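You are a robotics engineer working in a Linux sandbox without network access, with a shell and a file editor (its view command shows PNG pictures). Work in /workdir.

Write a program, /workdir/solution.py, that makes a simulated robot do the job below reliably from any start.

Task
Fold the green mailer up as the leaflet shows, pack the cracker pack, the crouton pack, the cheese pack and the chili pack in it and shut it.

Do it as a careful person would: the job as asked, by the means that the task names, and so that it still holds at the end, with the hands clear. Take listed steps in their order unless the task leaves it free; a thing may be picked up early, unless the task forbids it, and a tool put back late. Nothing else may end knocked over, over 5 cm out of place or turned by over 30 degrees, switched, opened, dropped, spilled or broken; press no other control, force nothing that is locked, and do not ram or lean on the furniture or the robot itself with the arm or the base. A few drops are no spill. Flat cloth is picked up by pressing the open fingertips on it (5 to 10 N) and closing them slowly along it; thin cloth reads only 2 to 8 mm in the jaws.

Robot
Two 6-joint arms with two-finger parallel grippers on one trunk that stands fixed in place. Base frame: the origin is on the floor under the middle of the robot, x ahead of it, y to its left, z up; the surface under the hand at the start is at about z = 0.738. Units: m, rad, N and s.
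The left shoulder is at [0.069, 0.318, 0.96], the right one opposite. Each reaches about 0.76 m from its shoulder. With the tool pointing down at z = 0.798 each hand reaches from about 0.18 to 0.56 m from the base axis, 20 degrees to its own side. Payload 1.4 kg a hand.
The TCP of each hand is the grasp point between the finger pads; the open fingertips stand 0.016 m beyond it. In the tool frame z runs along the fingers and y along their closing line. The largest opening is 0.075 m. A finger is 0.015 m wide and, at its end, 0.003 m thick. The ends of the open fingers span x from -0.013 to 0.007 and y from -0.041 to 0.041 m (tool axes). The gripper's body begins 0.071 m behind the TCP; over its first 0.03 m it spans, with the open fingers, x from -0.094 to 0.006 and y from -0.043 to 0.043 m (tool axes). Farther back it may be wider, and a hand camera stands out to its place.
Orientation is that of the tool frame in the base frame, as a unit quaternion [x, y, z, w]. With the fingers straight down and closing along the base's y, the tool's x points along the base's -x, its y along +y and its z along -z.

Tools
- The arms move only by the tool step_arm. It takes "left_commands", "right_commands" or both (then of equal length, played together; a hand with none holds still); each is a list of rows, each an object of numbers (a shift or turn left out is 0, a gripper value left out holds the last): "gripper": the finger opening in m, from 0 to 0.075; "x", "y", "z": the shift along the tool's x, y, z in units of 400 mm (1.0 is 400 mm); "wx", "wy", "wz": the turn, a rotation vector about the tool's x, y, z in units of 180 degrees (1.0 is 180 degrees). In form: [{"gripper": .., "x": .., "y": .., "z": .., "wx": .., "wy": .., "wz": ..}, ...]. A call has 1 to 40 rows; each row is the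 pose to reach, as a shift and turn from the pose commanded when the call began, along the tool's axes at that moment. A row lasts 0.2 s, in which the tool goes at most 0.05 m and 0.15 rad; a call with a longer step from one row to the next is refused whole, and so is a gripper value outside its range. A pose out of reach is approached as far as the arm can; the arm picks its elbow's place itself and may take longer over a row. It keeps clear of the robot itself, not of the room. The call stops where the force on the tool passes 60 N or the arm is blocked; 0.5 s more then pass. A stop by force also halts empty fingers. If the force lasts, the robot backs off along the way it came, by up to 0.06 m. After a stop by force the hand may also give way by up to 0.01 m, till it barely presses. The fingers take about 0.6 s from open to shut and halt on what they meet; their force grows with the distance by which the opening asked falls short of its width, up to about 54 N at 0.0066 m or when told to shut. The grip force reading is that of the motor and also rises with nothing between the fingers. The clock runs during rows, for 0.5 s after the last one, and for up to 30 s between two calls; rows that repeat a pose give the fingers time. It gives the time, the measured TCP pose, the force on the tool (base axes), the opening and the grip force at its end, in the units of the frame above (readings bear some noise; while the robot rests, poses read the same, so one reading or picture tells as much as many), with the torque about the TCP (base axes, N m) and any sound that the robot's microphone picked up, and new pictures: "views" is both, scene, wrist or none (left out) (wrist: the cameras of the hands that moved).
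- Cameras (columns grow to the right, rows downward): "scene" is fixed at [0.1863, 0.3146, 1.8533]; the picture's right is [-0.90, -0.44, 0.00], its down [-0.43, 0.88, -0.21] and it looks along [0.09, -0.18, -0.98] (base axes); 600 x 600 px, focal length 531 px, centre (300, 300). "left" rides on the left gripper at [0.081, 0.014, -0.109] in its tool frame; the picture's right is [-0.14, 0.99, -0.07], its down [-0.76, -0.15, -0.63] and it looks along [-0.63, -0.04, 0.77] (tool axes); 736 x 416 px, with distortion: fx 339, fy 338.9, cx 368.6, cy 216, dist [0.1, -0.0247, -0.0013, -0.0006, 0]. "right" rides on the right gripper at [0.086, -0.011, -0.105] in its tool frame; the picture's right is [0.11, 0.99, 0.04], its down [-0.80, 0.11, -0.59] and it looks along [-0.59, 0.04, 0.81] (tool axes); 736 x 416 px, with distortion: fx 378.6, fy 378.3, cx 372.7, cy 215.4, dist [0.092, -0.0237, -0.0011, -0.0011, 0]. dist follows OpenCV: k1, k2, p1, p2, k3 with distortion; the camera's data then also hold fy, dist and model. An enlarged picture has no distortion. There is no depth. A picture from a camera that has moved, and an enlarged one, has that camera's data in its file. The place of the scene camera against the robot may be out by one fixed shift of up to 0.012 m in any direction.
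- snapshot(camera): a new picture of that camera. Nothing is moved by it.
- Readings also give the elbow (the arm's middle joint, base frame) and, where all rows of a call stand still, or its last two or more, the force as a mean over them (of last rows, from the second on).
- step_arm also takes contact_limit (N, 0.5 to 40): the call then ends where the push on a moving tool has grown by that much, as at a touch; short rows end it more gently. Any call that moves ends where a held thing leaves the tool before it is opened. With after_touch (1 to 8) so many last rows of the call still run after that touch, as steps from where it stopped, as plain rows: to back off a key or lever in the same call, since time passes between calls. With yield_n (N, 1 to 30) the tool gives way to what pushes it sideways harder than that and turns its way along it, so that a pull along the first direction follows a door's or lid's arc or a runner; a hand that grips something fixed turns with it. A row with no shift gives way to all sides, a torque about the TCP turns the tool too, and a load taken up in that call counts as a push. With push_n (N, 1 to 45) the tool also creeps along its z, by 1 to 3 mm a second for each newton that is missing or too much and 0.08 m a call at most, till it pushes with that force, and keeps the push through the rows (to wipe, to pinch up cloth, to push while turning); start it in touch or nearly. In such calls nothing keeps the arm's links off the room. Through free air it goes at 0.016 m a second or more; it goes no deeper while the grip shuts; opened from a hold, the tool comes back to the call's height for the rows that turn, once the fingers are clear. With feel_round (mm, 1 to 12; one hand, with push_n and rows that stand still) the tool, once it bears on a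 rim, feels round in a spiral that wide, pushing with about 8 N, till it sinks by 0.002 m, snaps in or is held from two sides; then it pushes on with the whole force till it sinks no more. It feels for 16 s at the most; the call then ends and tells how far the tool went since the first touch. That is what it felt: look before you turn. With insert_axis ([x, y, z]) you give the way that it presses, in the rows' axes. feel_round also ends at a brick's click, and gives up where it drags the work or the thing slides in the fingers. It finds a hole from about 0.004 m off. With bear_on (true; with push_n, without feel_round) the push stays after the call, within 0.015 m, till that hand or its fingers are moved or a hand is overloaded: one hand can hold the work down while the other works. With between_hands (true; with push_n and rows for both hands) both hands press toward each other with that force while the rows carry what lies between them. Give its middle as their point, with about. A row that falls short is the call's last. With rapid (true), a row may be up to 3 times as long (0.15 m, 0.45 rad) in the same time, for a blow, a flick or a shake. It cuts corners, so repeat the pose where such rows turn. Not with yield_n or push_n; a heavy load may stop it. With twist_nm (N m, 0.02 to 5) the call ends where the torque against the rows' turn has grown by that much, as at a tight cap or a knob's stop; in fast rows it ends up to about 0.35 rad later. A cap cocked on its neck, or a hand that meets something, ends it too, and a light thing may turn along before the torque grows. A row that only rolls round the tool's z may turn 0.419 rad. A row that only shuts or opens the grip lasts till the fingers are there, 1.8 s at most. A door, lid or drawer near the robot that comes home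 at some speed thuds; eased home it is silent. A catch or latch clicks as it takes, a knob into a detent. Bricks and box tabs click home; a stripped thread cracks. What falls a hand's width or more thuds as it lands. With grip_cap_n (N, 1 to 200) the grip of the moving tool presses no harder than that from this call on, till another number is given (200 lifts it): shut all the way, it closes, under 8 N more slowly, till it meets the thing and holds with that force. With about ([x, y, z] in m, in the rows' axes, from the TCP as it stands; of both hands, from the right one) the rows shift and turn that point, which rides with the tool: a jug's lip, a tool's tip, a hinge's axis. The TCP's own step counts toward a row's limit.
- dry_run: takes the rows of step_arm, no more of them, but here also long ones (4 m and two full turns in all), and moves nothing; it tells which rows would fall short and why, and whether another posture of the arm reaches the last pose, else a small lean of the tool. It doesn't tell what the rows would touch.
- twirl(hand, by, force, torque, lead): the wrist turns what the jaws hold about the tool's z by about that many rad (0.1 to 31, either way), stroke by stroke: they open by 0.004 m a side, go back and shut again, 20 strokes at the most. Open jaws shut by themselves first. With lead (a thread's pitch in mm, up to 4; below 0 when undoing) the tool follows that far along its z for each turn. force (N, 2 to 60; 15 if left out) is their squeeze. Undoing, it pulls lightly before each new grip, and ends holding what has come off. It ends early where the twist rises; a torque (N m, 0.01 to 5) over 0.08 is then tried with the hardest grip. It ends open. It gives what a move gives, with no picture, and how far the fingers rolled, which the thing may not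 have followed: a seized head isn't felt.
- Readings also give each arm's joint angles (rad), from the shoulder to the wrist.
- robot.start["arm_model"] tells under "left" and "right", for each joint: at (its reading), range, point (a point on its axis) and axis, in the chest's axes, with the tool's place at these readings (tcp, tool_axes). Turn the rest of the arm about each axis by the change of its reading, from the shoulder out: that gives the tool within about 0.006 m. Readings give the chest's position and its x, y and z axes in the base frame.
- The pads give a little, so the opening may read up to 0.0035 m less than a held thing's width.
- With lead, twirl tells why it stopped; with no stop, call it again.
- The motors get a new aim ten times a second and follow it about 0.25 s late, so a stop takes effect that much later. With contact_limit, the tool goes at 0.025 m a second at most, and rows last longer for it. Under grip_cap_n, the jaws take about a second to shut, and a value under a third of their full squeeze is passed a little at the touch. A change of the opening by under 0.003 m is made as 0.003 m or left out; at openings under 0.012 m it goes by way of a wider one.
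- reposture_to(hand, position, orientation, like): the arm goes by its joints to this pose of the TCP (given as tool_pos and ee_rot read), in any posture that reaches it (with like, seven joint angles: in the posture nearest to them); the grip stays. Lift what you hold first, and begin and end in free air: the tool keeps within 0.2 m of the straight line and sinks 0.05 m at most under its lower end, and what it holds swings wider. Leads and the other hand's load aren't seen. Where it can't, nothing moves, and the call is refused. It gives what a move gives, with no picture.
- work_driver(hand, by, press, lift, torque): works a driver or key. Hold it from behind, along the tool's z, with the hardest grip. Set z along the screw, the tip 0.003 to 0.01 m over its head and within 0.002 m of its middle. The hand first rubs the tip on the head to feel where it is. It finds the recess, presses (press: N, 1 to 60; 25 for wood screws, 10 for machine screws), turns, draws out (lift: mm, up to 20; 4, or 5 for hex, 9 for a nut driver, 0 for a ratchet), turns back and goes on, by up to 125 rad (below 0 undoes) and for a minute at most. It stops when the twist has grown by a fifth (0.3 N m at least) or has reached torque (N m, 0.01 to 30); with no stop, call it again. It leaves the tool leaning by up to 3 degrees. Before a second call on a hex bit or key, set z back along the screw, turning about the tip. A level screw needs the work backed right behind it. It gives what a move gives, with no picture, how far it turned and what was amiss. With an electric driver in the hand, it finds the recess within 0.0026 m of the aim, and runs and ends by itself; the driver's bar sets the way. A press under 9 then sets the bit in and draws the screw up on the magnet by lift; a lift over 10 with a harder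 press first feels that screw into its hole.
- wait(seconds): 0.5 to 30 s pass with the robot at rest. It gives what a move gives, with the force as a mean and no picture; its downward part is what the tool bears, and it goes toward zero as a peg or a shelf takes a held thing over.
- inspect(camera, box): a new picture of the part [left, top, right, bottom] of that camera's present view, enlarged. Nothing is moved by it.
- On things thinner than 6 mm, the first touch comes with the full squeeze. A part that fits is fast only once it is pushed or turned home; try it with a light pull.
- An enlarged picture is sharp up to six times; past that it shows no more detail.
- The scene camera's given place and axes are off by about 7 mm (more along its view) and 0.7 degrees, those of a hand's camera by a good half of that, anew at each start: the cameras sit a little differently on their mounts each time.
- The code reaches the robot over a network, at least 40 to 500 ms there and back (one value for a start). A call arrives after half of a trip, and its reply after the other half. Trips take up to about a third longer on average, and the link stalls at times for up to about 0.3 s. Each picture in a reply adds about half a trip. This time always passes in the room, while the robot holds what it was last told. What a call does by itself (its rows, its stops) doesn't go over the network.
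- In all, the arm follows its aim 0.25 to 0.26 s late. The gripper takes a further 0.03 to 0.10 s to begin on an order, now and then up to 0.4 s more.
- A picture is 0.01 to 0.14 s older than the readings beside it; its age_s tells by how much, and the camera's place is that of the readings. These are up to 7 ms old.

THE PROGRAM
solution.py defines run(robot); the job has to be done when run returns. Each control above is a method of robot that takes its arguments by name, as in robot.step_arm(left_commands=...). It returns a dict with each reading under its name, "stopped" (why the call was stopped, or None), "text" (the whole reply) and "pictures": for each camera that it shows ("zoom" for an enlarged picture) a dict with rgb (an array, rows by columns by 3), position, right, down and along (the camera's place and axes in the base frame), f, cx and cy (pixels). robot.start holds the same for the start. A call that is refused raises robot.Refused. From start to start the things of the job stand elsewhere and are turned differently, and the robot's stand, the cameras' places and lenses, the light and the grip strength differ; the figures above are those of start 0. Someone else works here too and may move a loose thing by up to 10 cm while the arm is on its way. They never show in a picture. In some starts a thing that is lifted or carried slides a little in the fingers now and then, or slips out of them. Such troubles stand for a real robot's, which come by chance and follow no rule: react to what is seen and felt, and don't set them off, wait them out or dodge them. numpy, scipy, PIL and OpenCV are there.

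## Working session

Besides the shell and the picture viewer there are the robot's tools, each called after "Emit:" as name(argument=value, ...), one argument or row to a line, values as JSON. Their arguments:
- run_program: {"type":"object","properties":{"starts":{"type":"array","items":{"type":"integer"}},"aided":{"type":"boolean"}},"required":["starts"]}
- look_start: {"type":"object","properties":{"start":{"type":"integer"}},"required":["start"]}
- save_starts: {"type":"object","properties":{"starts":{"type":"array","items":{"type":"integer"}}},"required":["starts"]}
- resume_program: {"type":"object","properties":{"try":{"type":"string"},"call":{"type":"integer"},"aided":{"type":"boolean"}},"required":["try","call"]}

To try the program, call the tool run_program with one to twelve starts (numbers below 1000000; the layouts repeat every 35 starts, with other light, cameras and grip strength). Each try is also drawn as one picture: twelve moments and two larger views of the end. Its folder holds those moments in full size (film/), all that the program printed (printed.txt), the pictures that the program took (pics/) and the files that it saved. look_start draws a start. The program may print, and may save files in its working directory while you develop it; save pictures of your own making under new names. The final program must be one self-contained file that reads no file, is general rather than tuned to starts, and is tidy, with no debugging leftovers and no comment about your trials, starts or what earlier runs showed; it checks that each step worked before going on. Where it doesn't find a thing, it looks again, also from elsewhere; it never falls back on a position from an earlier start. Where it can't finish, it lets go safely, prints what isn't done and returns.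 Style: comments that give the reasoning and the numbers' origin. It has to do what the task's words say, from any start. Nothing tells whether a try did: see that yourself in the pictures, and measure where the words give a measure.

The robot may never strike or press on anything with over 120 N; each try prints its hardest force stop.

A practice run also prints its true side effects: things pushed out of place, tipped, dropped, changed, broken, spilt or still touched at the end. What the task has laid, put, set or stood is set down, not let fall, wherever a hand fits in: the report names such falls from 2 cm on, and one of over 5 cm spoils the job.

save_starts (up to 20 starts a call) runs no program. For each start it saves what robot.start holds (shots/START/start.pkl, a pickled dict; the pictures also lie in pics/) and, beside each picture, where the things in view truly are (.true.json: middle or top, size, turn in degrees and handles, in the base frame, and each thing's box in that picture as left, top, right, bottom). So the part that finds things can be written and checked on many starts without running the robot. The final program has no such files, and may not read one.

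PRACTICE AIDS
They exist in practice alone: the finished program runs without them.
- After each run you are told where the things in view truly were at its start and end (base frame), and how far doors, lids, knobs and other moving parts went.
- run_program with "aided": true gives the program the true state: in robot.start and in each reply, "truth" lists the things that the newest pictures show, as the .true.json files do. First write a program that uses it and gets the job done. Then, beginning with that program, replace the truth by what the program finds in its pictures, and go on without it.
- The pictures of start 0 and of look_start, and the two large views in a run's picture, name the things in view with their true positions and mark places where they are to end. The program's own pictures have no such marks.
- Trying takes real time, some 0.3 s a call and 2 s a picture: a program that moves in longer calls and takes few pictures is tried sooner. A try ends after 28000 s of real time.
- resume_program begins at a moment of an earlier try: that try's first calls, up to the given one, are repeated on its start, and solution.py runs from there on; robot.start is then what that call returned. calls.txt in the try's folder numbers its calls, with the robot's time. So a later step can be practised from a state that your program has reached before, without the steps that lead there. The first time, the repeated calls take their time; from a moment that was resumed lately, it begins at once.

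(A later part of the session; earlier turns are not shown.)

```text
The mailer is folded, packed and shut.

start 179: the program ran to its end; ended at 1580 s after 826 calls; force stops 0; side effects: none; picture: runs/116_start179/film.png
truly, at the start (base frame, m): green mailer middle [0.41, 0.116, 0.737], turned -57.0 degrees; cracker pack middle [0.313, 0.424, 0.745], turned -170.0 degrees; green mailer inside top [0.414, 0.118, 0.739], turned -57.0 degrees; crouton pack middle [0.514, 0.482, 0.745], turned 63.0 degrees; cheese pack middle [0.313, -0.141, 0.745], turned -96.0 degrees; chili pack middle [0.396, -0.28, 0.744], turned 52.0 degrees; green mailer front wall middle [0.331, 0.064, 0.737], turned to 0.0 degrees (shut 90.0, open 0.0); green mailer right front ear middle [0.402, -0.043, 0.737], turned to -0.0 degrees (shut 90.0, open 0.0); green mailer left wall top middle [0.317, 0.258, 0.737], turned to 0.0 degrees (shut 90.0, open 0.0); green mailer left inner wall middle [0.298, 0.287, 0.737], turned to 0.0 degrees (shut 90.0, open 0.0); green mailer left outer wall middle [0.336, 0.229, 0.737], turned to 0.0 degrees (shut 90.0, open 0.0); green mailer left front ear middle [0.261, 0.172, 0.737], turned to -0.0 degrees (shut 90.0, open 0.0); green mailer left back ear middle [0.419, 0.275, 0.737], turned to 0.0 degrees (shut 90.0, open 0.0); green mailer right outer wall middle [0.484, 0.003, 0.737], turned to 0.0 degrees (shut 90.0, open 0.0); green mailer right wall top middle [0.503, -0.026, 0.737], turned to 0.0 degrees (shut 90.0, open 0.0); green mailer right inner wall middle [0.522, -0.055, 0.737], turned to 0.0 degrees (shut 90.0, open 0.0)
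truly, at the end (base frame, m): green mailer middle [0.454, -0.007, 0.737], turned -94.0 degrees; green mailer right wall top middle [0.447, -0.106, 0.8], turned to 91.9 degrees (shut 90.0, open 0.0); green mailer left wall top middle [0.461, 0.093, 0.8], turned to 90.9 degrees (shut 90.0, open 0.0); green mailer right lid wing middle [0.447, -0.099, 0.774], turned to 89.0 degrees (shut 90.0, open 0.0); green mailer right outer wall middle [0.446, -0.11, 0.769], turned to 89.6 degrees (shut 90.0, open 0.0); green mailer right inner wall middle [0.447, -0.103, 0.769], turned to 87.5 degrees (shut 90.0, open 0.0); green mailer left lid wing middle [0.461, 0.086, 0.774], turned to 89.0 degrees (shut 90.0, open 0.0); green mailer left outer wall middle [0.462, 0.097, 0.769], turned to 89.6 degrees (shut 90.0, open 0.0); green mailer left inner wall middle [0.461, 0.09, 0.769], turned to 88.4 degrees (shut 90.0, open 0.0); green mailer front wall middle [0.39, -0.002, 0.768], turned to 89.2 degrees (shut 90.0, open 0.0); green mailer tuck flap middle [0.393, -0.002, 0.767], turned to 88.7 degrees (shut 90.0, open 0.0); green mailer lid middle [0.454, -0.007, 0.798], turned to 90.9 degrees (shut 90.0, open 0.0); green mailer back wall middle [0.517, -0.011, 0.769], turned to 91.2 degrees (shut 90.0, open 0.0)
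truly, parts that move: green mailer front wall turns from 90 (shut) to 0 (open) degrees: 0 at the start, 0 to 134.8 on the way, 89.2 at the end; green mailer right front ear turns from 90 (shut) to 0 (open) degrees: -0 at the start, -1.2 to 162.8 on the way, 89.6 at the end; green mailer left wall top turns from 90 (shut) to 0 (open) degrees: 0 at the start, 0 to 98.9 on the way, 90.9 at the end; green mailer left inner wall turns from 90 (shut) to 0 (open) degrees: 0 at the start, 0 to 108 on the way, 88.4 at the end; green mailer left outer wall turns from 90 (shut) to 0 (open) degrees: 0 at the start, 0 to 90.4 on the way, 89.6 at the end; green mailer left front ear turns from 90 (shut) to 0 (open) degrees: -0 at the start, -1.2 to 160.4 on the way, 89.6 at the end; green mailer left back ear turns from 90 (shut) to 0 (open) degrees: 0 at the start, 0 to 155.9 on the way, 89.6 at the end; green mailer right outer wall turns from 90 (shut) to 0 (open) degrees: 0 at the start, 0 to 90.4 on the way, 89.6 at the end
The mailer is folded, packed and shut.

start 183: the program ran to its end; ended at 1619 s after 821 calls; force stops 0; side effects: none; picture: runs/116_start183/film.png
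truly, at the start (base frame, m): green mailer middle [0.374, 0.178, 0.75], turned -50.0 degrees; cracker pack middle [0.361, -0.101, 0.757], turned 89.0 degrees; green mailer inside top [0.377, 0.18, 0.751], turned -50.0 degrees; crouton pack middle [0.461, 0.555, 0.757], turned -126.0 degrees; cheese pack middle [0.566, 0.522, 0.757], turned -176.0 degrees; chili pack middle [0.421, -0.282, 0.757], turned 89.0 degrees; green mailer left outer wall middle [0.287, 0.281, 0.75], turned to 0.0 degrees (shut 90.0, open 0.0); green mailer left wall top middle [0.265, 0.308, 0.75], turned to 0.0 degrees (shut 90.0, open 0.0); green mailer left front ear middle [0.219, 0.216, 0.75], turned to -0.0 degrees (shut 90.0, open 0.0); green mailer left inner wall middle [0.243, 0.334, 0.75], turned to 0.0 degrees (shut 90.0, open 0.0); green mailer left back ear middle [0.363, 0.337, 0.75], turned to 0.0 degrees (shut 90.0, open 0.0); green mailer front wall middle [0.301, 0.116, 0.75], turned to 0.0 degrees (shut 90.0, open 0.0); green mailer back wall middle [0.447, 0.239, 0.75], turned to -0.0 degrees (shut 90.0, open 0.0); green mailer left lid wing middle [0.446, 0.389, 0.75], turned to 0.0 degrees (shut 90.0, open 0.0); green mailer lid middle [0.519, 0.299, 0.75], turned to -0.0 degrees (shut 90.0, open 0.0); green mailer right outer wall middle [0.461, 0.074, 0.75], turned to 0.0 degrees (shut 90.0, open 0.0)
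truly, at the end (base frame, m): green mailer middle [0.455, -0.017, 0.75], turned -95.0 degrees; green mailer right wall top middle [0.446, -0.117, 0.813], turned to 90.5 degrees (shut 90.0, open 0.0); green mailer right lid wing middle [0.447, -0.109, 0.787], turned to 89.0 degrees (shut 90.0, open 0.0); green mailer right outer wall middle [0.446, -0.12, 0.782], turned to 89.6 degrees (shut 90.0, open 0.0); green mailer right inner wall middle [0.446, -0.113, 0.782], turned to 88.8 degrees (shut 90.0, open 0.0); green mailer left wall top middle [0.464, 0.083, 0.813], turned to 90.9 degrees (shut 90.0, open 0.0); green mailer front wall middle [0.391, -0.011, 0.781], turned to 89.3 degrees (shut 90.0, open 0.0); green mailer tuck flap middle [0.394, -0.011, 0.78], turned to 88.5 degrees (shut 90.0, open 0.0); green mailer left lid wing middle [0.464, 0.075, 0.787], turned to 89.0 degrees (shut 90.0, open 0.0); green mailer left outer wall middle [0.465, 0.086, 0.782], turned to 89.6 degrees (shut 90.0, open 0.0); green mailer lid middle [0.456, -0.017, 0.81], turned to 91.1 degrees (shut 90.0, open 0.0); green mailer left inner wall middle [0.464, 0.079, 0.782], turned to 88.5 degrees (shut 90.0, open 0.0); green mailer back wall middle [0.518, -0.023, 0.781], turned to 91.0 degrees (shut 90.0, open 0.0)
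truly, parts that move: green mailer left outer wall turns from 90 (shut) to 0 (open) degrees: 0 at the start, 0 to 90.4 on the way, 89.6 at the end; green mailer left wall top turns from 90 (shut) to 0 (open) degrees: 0 at the start, 0 to 99 on the way, 90.9 at the end; green mailer left front ear turns from 90 (shut) to 0 (open) degrees: -0 at the start, -1.3 to 163.2 on the way, 89.6 at the end; green mailer left inner wall turns from 90 (shut) to 0 (open) degrees: 0 at the start, 0 to 110.1 on the way, 88.5 at the end; green mailer left back ear turns from 90 (shut) to 0 (open) degrees: 0 at the start, 0 to 157.7 on the way, 89.6 at the end; green mailer front wall turns from 90 (shut) to 0 (open) degrees: 0 at the start, 0 to 134.9 on the way, 89.3 at the end; green mailer back wall turns from 90 (shut) to 0 (open) degrees: -0 at the start, -0.2 to 91.3 on the way, 91 at the end; green mailer left lid wing turns from 90 (shut) to 0 (open) degrees: 0 at the start, 0 to 95.5 on the way, 89 at the end
The mailer is folded, packed and shut.

start 185: the program ran to its end; ended at 1583 s after 788 calls; force stops 0; side effects: none; picture: runs/116_start185/film.png
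truly, at the start (base frame, m): green mailer middle [0.348, -0.015, 0.739], turned -67.0 degrees; cracker pack middle [0.349, 0.312, 0.746], turned -150.0 degrees; green mailer inside top [0.352, -0.013, 0.74], turned -67.0 degrees; crouton pack middle [0.571, -0.16, 0.746], turned 153.0 degrees; cheese pack middle [0.519, 0.344, 0.746], turned 127.0 degrees; chili pack middle [0.295, -0.275, 0.745], turned -155.0 degrees; green mailer right front ear middle [0.311, -0.17, 0.739], turned to -0.0 degrees (shut 90.0, open 0.0); green mailer front wall middle [0.26, -0.052, 0.739], turned to 0.0 degrees (shut 90.0, open 0.0); green mailer right outer wall middle [0.401, -0.139, 0.739], turned to 0.0 degrees (shut 90.0, open 0.0); green mailer right wall top middle [0.414, -0.171, 0.739], turned to 0.0 degrees (shut 90.0, open 0.0); green mailer right inner wall middle [0.427, -0.203, 0.739], turned to 0.0 degrees (shut 90.0, open 0.0); green mailer right back ear middle [0.485, -0.096, 0.739], turned to 0.0 degrees (shut 90.0, open 0.0); green mailer back wall middle [0.436, 0.023, 0.739], turned to 0.0 degrees (shut 90.0, open 0.0); green mailer left wall top middle [0.282, 0.142, 0.739], turned to 0.0 degrees (shut 90.0, open 0.0); green mailer left outer wall middle [0.295, 0.11, 0.739], turned to 0.0 degrees (shut 90.0, open 0.0); green mailer left inner wall middle [0.269, 0.173, 0.739], turned to 0.0 degrees (shut 90.0, open 0.0)
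truly, at the end (base frame, m): green mailer middle [0.458, -0.007, 0.739], turned -96.0 degrees; green mailer right wall top middle [0.449, -0.106, 0.802], turned to 90.9 degrees (shut 90.0, open 0.0); green mailer left wall top middle [0.468, 0.093, 0.802], turned to 90.7 degrees (shut 90.0, open 0.0); green mailer right outer wall middle [0.448, -0.11, 0.771], turned to 89.6 degrees (shut 90.0, open 0.0); green mailer right lid wing middle [0.45, -0.099, 0.776], turned to 89.0 degrees (shut 90.0, open 0.0); green mailer right inner wall middle [0.449, -0.103, 0.771], turned to 88.4 degrees (shut 90.0, open 0.0); green mailer left lid wing middle [0.468, 0.085, 0.776], turned to 89.0 degrees (shut 90.0, open 0.0); green mailer left outer wall middle [0.468, 0.096, 0.771], turned to 89.6 degrees (shut 90.0, open 0.0); green mailer left inner wall middle [0.468, 0.089, 0.771], turned to 88.7 degrees (shut 90.0, open 0.0); green mailer front wall middle [0.394, 0.0, 0.77], turned to 89.3 degrees (shut 90.0, open 0.0); green mailer tuck flap middle [0.398, -0.001, 0.769], turned to 88.3 degrees (shut 90.0, open 0.0); green mailer lid middle [0.459, -0.007, 0.8], turned to 91.3 degrees (shut 90.0, open 0.0); green mailer back wall middle [0.522, -0.013, 0.771], turned to 90.8 degrees (shut 90.0, open 0.0)
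truly, parts that move: green mailer right front ear turns from 90 (shut) to 0 (open) degrees: -0 at the start, -0 to 162.1 on the way, 89.6 at the end; green mailer front wall turns from 90 (shut) to 0 (open) degrees: 0 at the start, 0 to 131.7 on the way, 89.3 at the end; green mailer right outer wall turns from 90 (shut) to 0 (open) degrees: 0 at the start, 0 to 90.4 on the way, 89.6 at the end; green mailer right wall top turns from 90 (shut) to 0 (open) degrees: 0 at the start, 0 to 99 on the way, 90.9 at the end; green mailer right inner wall turns from 90 (shut) to 0 (open) degrees: 0 at the start, 0 to 110.1 on the way, 88.4 at the end; green mailer right back ear turns from 90 (shut) to 0 (open) degrees: 0 at the start, 0 to 156.7 on the way, 89.6 at the end; green mailer back wall turns from 90 (shut) to 0 (open) degrees: 0 at the start, -0.1 to 91.3 on the way, 90.8 at the end; green mailer left wall top turns from 90 (shut) to 0 (open) degrees: 0 at the start, 0 to 99 on the way, 90.7 at the end
The mailer is folded, packed and shut.

start 200: the program ran to its end; ended at 1748 s after 849 calls; force stops 0; side effects: none; picture: runs/116_start200/film.png
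truly, at the start (base frame, m): green mailer middle [0.354, 0.217, 0.737], turned -125.0 degrees; cracker pack middle [0.548, 0.456, 0.745], turned 105.0 degrees; green mailer inside top [0.357, 0.215, 0.738], turned -125.0 degrees; crouton pack middle [0.453, -0.197, 0.745], turned -62.0 degrees; cheese pack middle [0.496, -0.056, 0.743], turned -159.0 degrees; chili pack middle [0.359, 0.531, 0.744], turned 38.0 degrees; green mailer left front ear middle [0.35, 0.377, 0.737], turned to -0.0 degrees (shut 90.0, open 0.0); green mailer front wall middle [0.276, 0.272, 0.737], turned to 0.0 degrees (shut 90.0, open 0.0); green mailer left outer wall middle [0.431, 0.328, 0.737], turned to 0.0 degrees (shut 90.0, open 0.0); green mailer left wall top middle [0.451, 0.357, 0.737], turned to 0.0 degrees (shut 90.0, open 0.0); green mailer left inner wall middle [0.471, 0.385, 0.737], turned to 0.0 degrees (shut 90.0, open 0.0); green mailer right front ear middle [0.203, 0.166, 0.737], turned to -0.0 degrees (shut 90.0, open 0.0); green mailer left back ear middle [0.505, 0.269, 0.737], turned to 0.0 degrees (shut 90.0, open 0.0); green mailer back wall middle [0.433, 0.163, 0.737], turned to -0.0 degrees (shut 90.0, open 0.0); green mailer right outer wall middle [0.277, 0.107, 0.737], turned to 0.0 degrees (shut 90.0, open 0.0); green mailer right wall top middle [0.257, 0.078, 0.737], turned to 0.0 degrees (shut 90.0, open 0.0)
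truly, at the end (base frame, m): green mailer middle [0.451, -0.011, 0.737], turned -96.0 degrees; green mailer right wall top middle [0.441, -0.111, 0.8], turned to 90.6 degrees (shut 90.0, open 0.0); green mailer right lid wing middle [0.442, -0.103, 0.774], turned to 89.0 degrees (shut 90.0, open 0.0); green mailer right outer wall middle [0.44, -0.114, 0.769], turned to 89.6 degrees (shut 90.0, open 0.0); green mailer left wall top middle [0.461, 0.088, 0.8], turned to 90.9 degrees (shut 90.0, open 0.0); green mailer right inner wall middle [0.441, -0.107, 0.769], turned to 88.7 degrees (shut 90.0, open 0.0); green mailer left lid wing middle [0.461, 0.081, 0.774], turned to 89.0 degrees (shut 90.0, open 0.0); green mailer left outer wall middle [0.462, 0.092, 0.769], turned to 89.6 degrees (shut 90.0, open 0.0); green mailer front wall middle [0.387, -0.005, 0.768], turned to 89.3 degrees (shut 90.0, open 0.0); green mailer left inner wall middle [0.461, 0.085, 0.769], turned to 88.5 degrees (shut 90.0, open 0.0); green mailer tuck flap middle [0.39, -0.005, 0.767], turned to 88.2 degrees (shut 90.0, open 0.0); green mailer lid middle [0.452, -0.011, 0.798], turned to 91.4 degrees (shut 90.0, open 0.0); green mailer back wall middle [0.514, -0.018, 0.769], turned to 90.8 degrees (shut 90.0, open 0.0)
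truly, parts that move: green mailer left front ear turns from 90 (shut) to 0 (open) degrees: -0 at the start, -0 to 163 on the way, 89.6 at the end; green mailer front wall turns from 90 (shut) to 0 (open) degrees: 0 at the start, 0 to 133.2 on the way, 89.3 at the end; green mailer left outer wall turns from 90 (shut) to 0 (open) degrees: 0 at the start, 0 to 90.4 on the way, 89.6 at the end; green mailer left wall top turns from 90 (shut) to 0 (open) degrees: 0 at the start, 0 to 99 on the way, 90.9 at the end; green mailer left inner wall turns from 90 (shut) to 0 (open) degrees: 0 at the start, 0 to 106.9 on the way, 88.5 at the end; green mailer right front ear turns from 90 (shut) to 0 (open) degrees: -0 at the start, -0 to 163.2 on the way, 89.6 at the end; green mailer left back ear turns from 90 (shut) to 0 (open) degrees: 0 at the start, 0 to 155.2 on the way, 89.6 at the end; green mailer back wall turns from 90 (shut) to 0 (open) degrees: -0 at the start, -0.2 to 91.3 on the way, 90.8 at the end
The mailer is folded, packed and shut.
```

```bash
cd /workdir && OMP_NUM_THREADS=1 python3 dev/inside.py 116; cat dev/inside.py; for d in runs/116_start*; do echo "$d: $(cat $d/printed.txt | tr '\n' ' ')"; done; cmp solution.py tmp/final_B.py && echo same; ls runs/116_start30 runs/116_start30/film; head -5 runs/116_start30/calls.txt
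```

```text
import cv2,glob,json,sys,numpy as np
# the last high view of the open tray in each try
tiles=[]
for d in sorted(glob.glob('runs/%s_start*'%sys.argv[1])):
    fs=sorted(glob.glob(d+'/pics/*_left.json'),key=lambda f:int(f.split('/')[-1].split('_')[0]))
    js=[json.load(open(f)) for f in fs]
    z=[j['position'][2] for j in js]
    low=[i for i in range(max(len(z)-14,0),len(z)) if z[i]<0.99 and 0.2<js[i]['position'][1]<0.36 and js[i]['position'][0]>0.3 and js[i]['along'][1]<-0.6]
    i=(low[0] if low else len(z))-1
    im=cv2.imread(fs[i][:-4]+'png')[60:330,210:530].copy()
    cv2.putText(im,d.split('_')[1],(5,20),0,0.7,(255,255,255),2);tiles.append(im)
while len(tiles)%4: tiles.append(0*tiles[0])
cv2.imwrite('tmp/z.jpg',np.vstack([np.hstack(tiles[i:i+4]) for i in range(0,len(tiles),4)]))
runs/116_start175: The mailer is folded, packed and shut. 
runs/116_start179: The mailer is folded, packed and shut. 
runs/116_start183: The mailer is folded, packed and shut. 
runs/116_start185: The mailer is folded, packed and shut. 
runs/116_start200: The mailer is folded, packed and shut. 
runs/116_start30: The mailer is folded, packed and shut. 
runs/116_start31: The mailer is folded, packed and shut. 
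runs/116_start32: The mailer is folded, packed and shut. 
runs/116_start33: The mailer is folded, packed and shut. 
runs/116_start34: The mailer is folded, packed and shut. 
same
runs/116_start30:
calls.txt
film
film.png
pics
printed.txt
solution.py

runs/116_start30/film:
00_0s.png
01_55s.png
02_113s.png
03_184s.png
04_288s.png
05_445s.png
06_618s.png
07_814s.png
08_1002s.png
09_1237s.png
10_1521s.png
11_1826s.png
1 2.1 s step_arm
2 3.3 s reposture_to
3 4.4 s reposture_to
4 4.9 s snapshot
5 7.3 s step_arm
```

View /workdir/tmp/z.jpg

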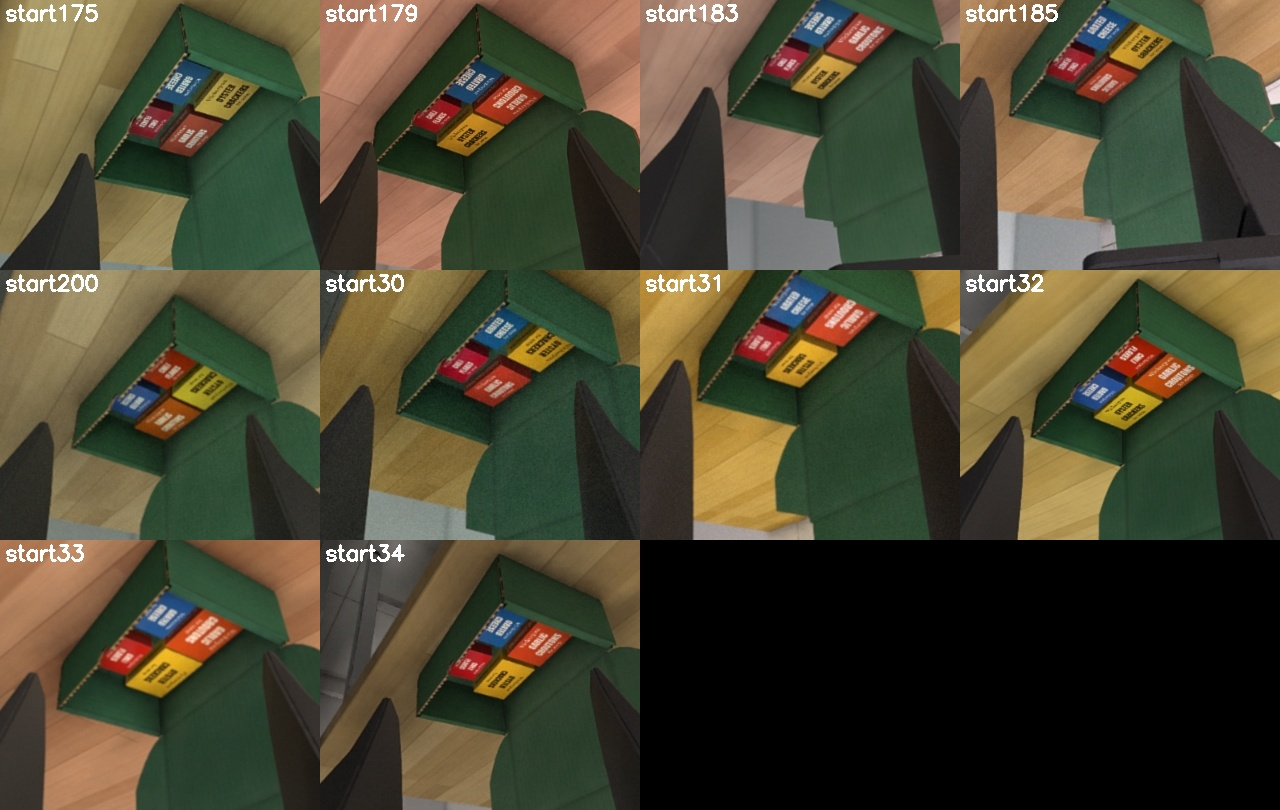

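```bash
cd /workdir && python3 - <<'E'
import cv2,glob,numpy as np
t=[]
for d in sorted(glob.glob('runs/116_start*')):
    f=sorted(glob.glob(d+'/film/11_*'))[0]
    im=cv2.imread(f); 
    s=400/im.shape[1]; im=cv2.resize(im,None,fx=s,fy=s,interpolation=cv2.INTER_AREA)
    cv2.putText(im,d.split('_')[1],(5,20),0,0.7,(0,0,255),2);t.append(im)
while len(t)%4:t.append(0*t[0])
cv2.imwrite('tmp/end116.jpg',np.vstack([np.hstack(t[i:i+4]) for i in range(0,len(t),4)]))
E
cat runs/116_start*/calls.txt | awk '{$1="";$2="";$3="";print}' | sort | uniq -c | sort -rn | head -20; grep -n -v -E "^[0-9]+ [0-9.]+ s [a-z_]+$" runs/116_start*/calls.txt | head -30
```

```text
   6847    step_arm
   1231    snapshot
     22    reposture_to
```

View /workdir/tmp/end116.jpg

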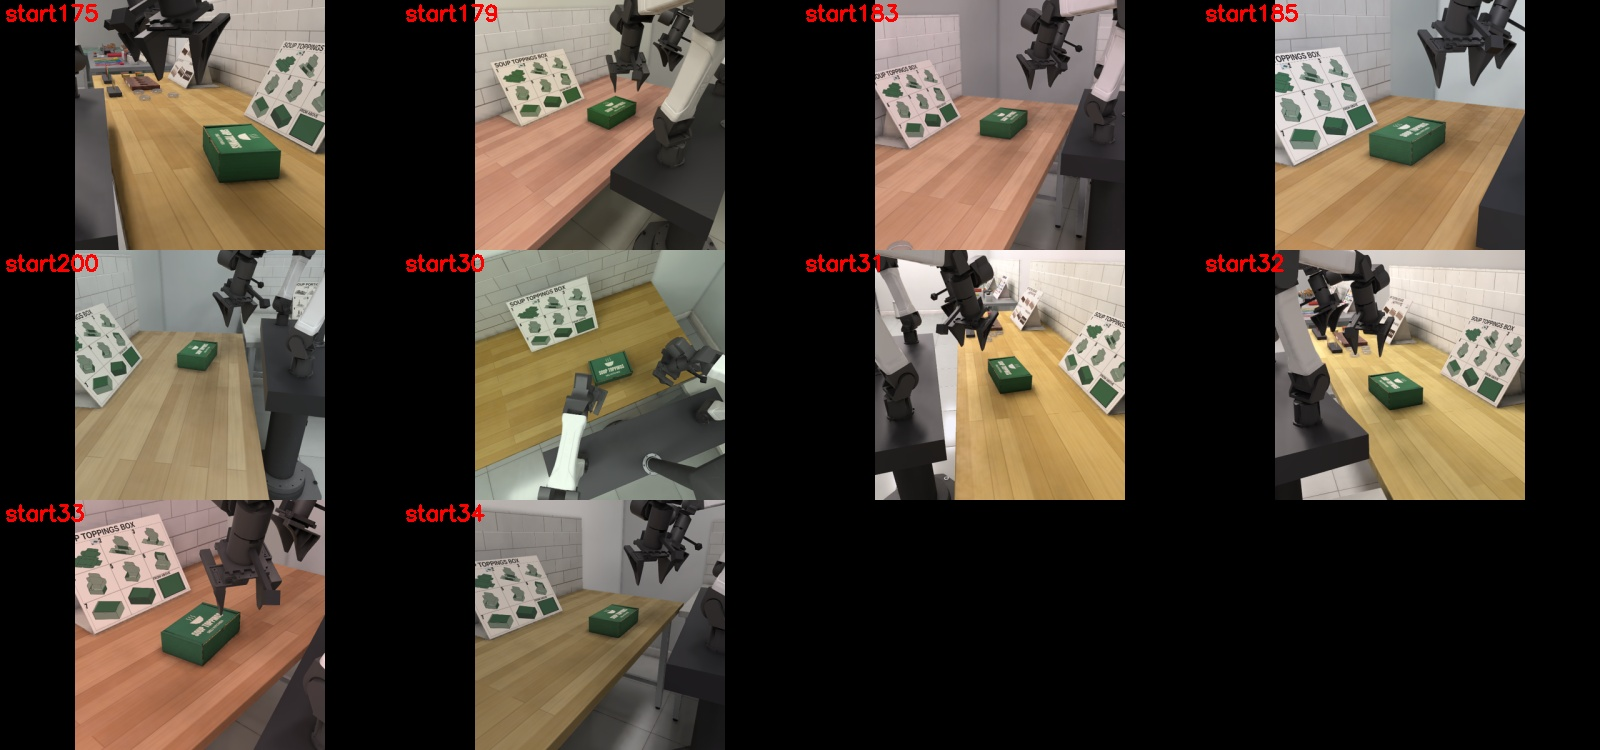

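```bash
cd /workdir && grep -n -E '#|"""' solution.py | sed -n 60,420p | cut -c1-150 | grep -i -E "start|tri(ed|al)|run|seen|observ|found|showed|test|measured" ; sed -n '2225,2328p' solution.py
```

```text
448:    """The die-cut as measured in pictures of the flat blank: for each panel its parent, the
523:    """The values that describe a thing (z is the table's height), found by drawing it as a
658:CELL = 5.0                             # of the maps of the table seen from above
727:# The lines of the cracker pack's print, as measured in pictures: each one's place across the pack,
802:    Seen from above in cells of 2 mm, the print matches by about 0.85, and other things by 0.7."""
915:CHEST_CORNER = (CHEST, 429, 819)                 # its top one on the left, as dry runs tell
1064:            # The fits are made twice: the second starts so near that it can't go astray.
1180:                # A push that comes to nothing isn't tried again.
1237:            # the hand is seen too aslant for its size to be told.
1259:        """Looks at the pack from over it, or else from farther off. False if it isn't seen."""
1298:        """Closes the jaws on a pack of about this span; tells whether they found it.
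1337:            # Seen from right over the grip, the arm's errors cancel; so it looks up to three times.
1363:                pack["whole"] = False       # its size may be wrong, so it is measured anew
1590:        """Starts a crease that is too stiff to be prised. The other hand holds the panel down,
1846:        the joint readings start. Friction swallows small moves, so it goes by the readings."""
1950:        """Makes a fold. If it fails, all the folded creases are measured anew for a second go."""
                    aim(-78, 82, 10, 1.2 * push, x=62))
        for _ in range(4):
            reached = self.braced(LEFT, *[aim(-50, 78, 17, push, 0.3)] * 2)
            lag = -50 - self.mailer.local(self.arms[LEFT].place()[0])[1]
            if lag < 2.5 or not reached:
                break
            push += min(0.25 * lag, 2)
        self.braced(LEFT, aim(-50, 60, 17, push, -0.5), *[aim(-51, 48, 17, push - 1, -1.5)] * 2,
                    *[aim(-55, 48, 22, 0, -1)] * 3)
        self.lift_off(RIGHT, self.mailer.axes @ (40, 0, 100))

    def tuck_in(self, edge):
        rim = self.mailer.aim((99, 0, RIM), ry(40) @ downward(-90), pace=10)
        self.rig.go(RIGHT, rim.shifted(rim.axes @ (0, 0, -70), swing=True, pace=40))
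        self.come_down(RIGHT, *[replace(rim, force=-f * UP) for f in (0, 3, 25)], height=12)
        # The lid has to rise as the flap is pushed under it. For that the flap's edge must stand
        # 35 mm higher than the lid's crease, and the wings' friction may keep it lower.
        for _ in range(3):
            if edge[2] < 100:
                self.raise_lid()
                edge = self.flap_seen([LEFT])
        self.shoehorn()
        # At 72 degrees the flap is 20 mm down in the tray, and the fingers must make room.
        self.come_down(RIGHT, *[self.lid_aim(*row, 67) for row in (
            (54, 0), (62, 4), (68, 6), (72, 7), (72, 7))], height=45)
        # The fingertip lags by up to 10 degrees, and by more if the flap has caught on something.
        # It stays where it has met the lid, or it would swivel the mailer as that comes free.
        touch = self.mailer.local(self.arms[RIGHT].place()[0])
        press = partial(self.lid_aim, x=touch[0], radius=np.hypot(*(touch - HINGE.centre)[1:]))
        entered = HINGE.angle_of(touch) > 58
        self.rig.move({LEFT: [Aim(*self.arms[LEFT].place(), pace=6)],
                       RIGHT: [press(72, 6) if entered else press(HINGE.angle_of(touch), 5)]})
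        horn = self.arms[LEFT].aim
        self.rig.go(LEFT, horn.shifted(self.mailer.axes @ (0, -14, 40), force=2 * UP),
                    horn.shifted(self.mailer.axes @ (0, -60, 55), pace=12),
                    horn.shifted(self.mailer.axes @ (-70, -60, 100), pace=25))
        if entered:
            self.rig.go(RIGHT, press(82, 7), *[press(90, 9)] * 3)
        self.let_go(RIGHT)

    def shut(self):
        self.wings_in()
        self.lower_lid()
        self.bend_flap()
        pressed, slides = False, 0
        for _ in range(14):
            edge = self.flap_seen()
            tucked = edge[1] > -72 and edge[2] < RIM - 10
            if tucked and pressed and self.mailer["lid"] > 87:
                self.withdraw()
                return
            astray = self.mailer.off(self.mailer.but(dict(y=0, yaw=-90))), SHUT_X - self.mailer["x"]
            if max(astray) > 20 and slides < 3 and not tucked:
                self.recentre()
                slides += 1
            elif self.mailer["x"] > SHUT_X + 100:       # any more tries would shove it into the leaflet
                break
            elif self.mailer["tuck flap"] < 9:          # a broken crease keeps about 20 degrees
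                self.touch_lid()
                self.bend_flap()
                slides = 0
            elif not tucked:
                self.tuck_in(edge)
                pressed, slides = False, 0
            else:
                self.come_down(RIGHT, *[self.lid_aim(a, f, 0) for a, f in (
                    (78, 0), (88, 4), (90, 15), (90, 15))], height=50)
                self.let_go(RIGHT)
                pressed = True
        raise Trouble("the lid won't stay shut")


# ---------------------------------------------------------------- the job

class Job(Closer):
    def steps(self):
        return [("finding the mailer and the packs", self.survey),
                ("laying the mailer out", self.lay_out),
                ("folding the mailer up", self.fold_tray),
                ("packing the four packs", self.pack_up),
                ("shutting the lid", self.shut)]

    def give_up(self):
        """Puts back what is held and takes the hands away, as far as they can still be moved."""
        for side, arm in self.arms.items():
            with suppress(Trouble, self.rig.robot.Refused):
                if self.load and self.load[0] == side:
                    home = self.load[1]
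                    self.rig.go(side, arm.aim.shifted(80 * UP), home.shifted(80 * UP, swing=True))
                    self.set_down(side, home, 75)
                self.let_go(side)


def run(robot):
    job = Job(robot)
    steps = job.steps()
    for done, (_, step) in enumerate(steps):
        try:
            step()
        except Exception as trouble:        # whatever it is, the hands have to let go
            job.give_up()
            print(f"Stopped, as {trouble}. Not done: {', '.join(what for what, _ in steps[done:])}.")
            return
    print("The mailer is folded, packed and shut.")
```

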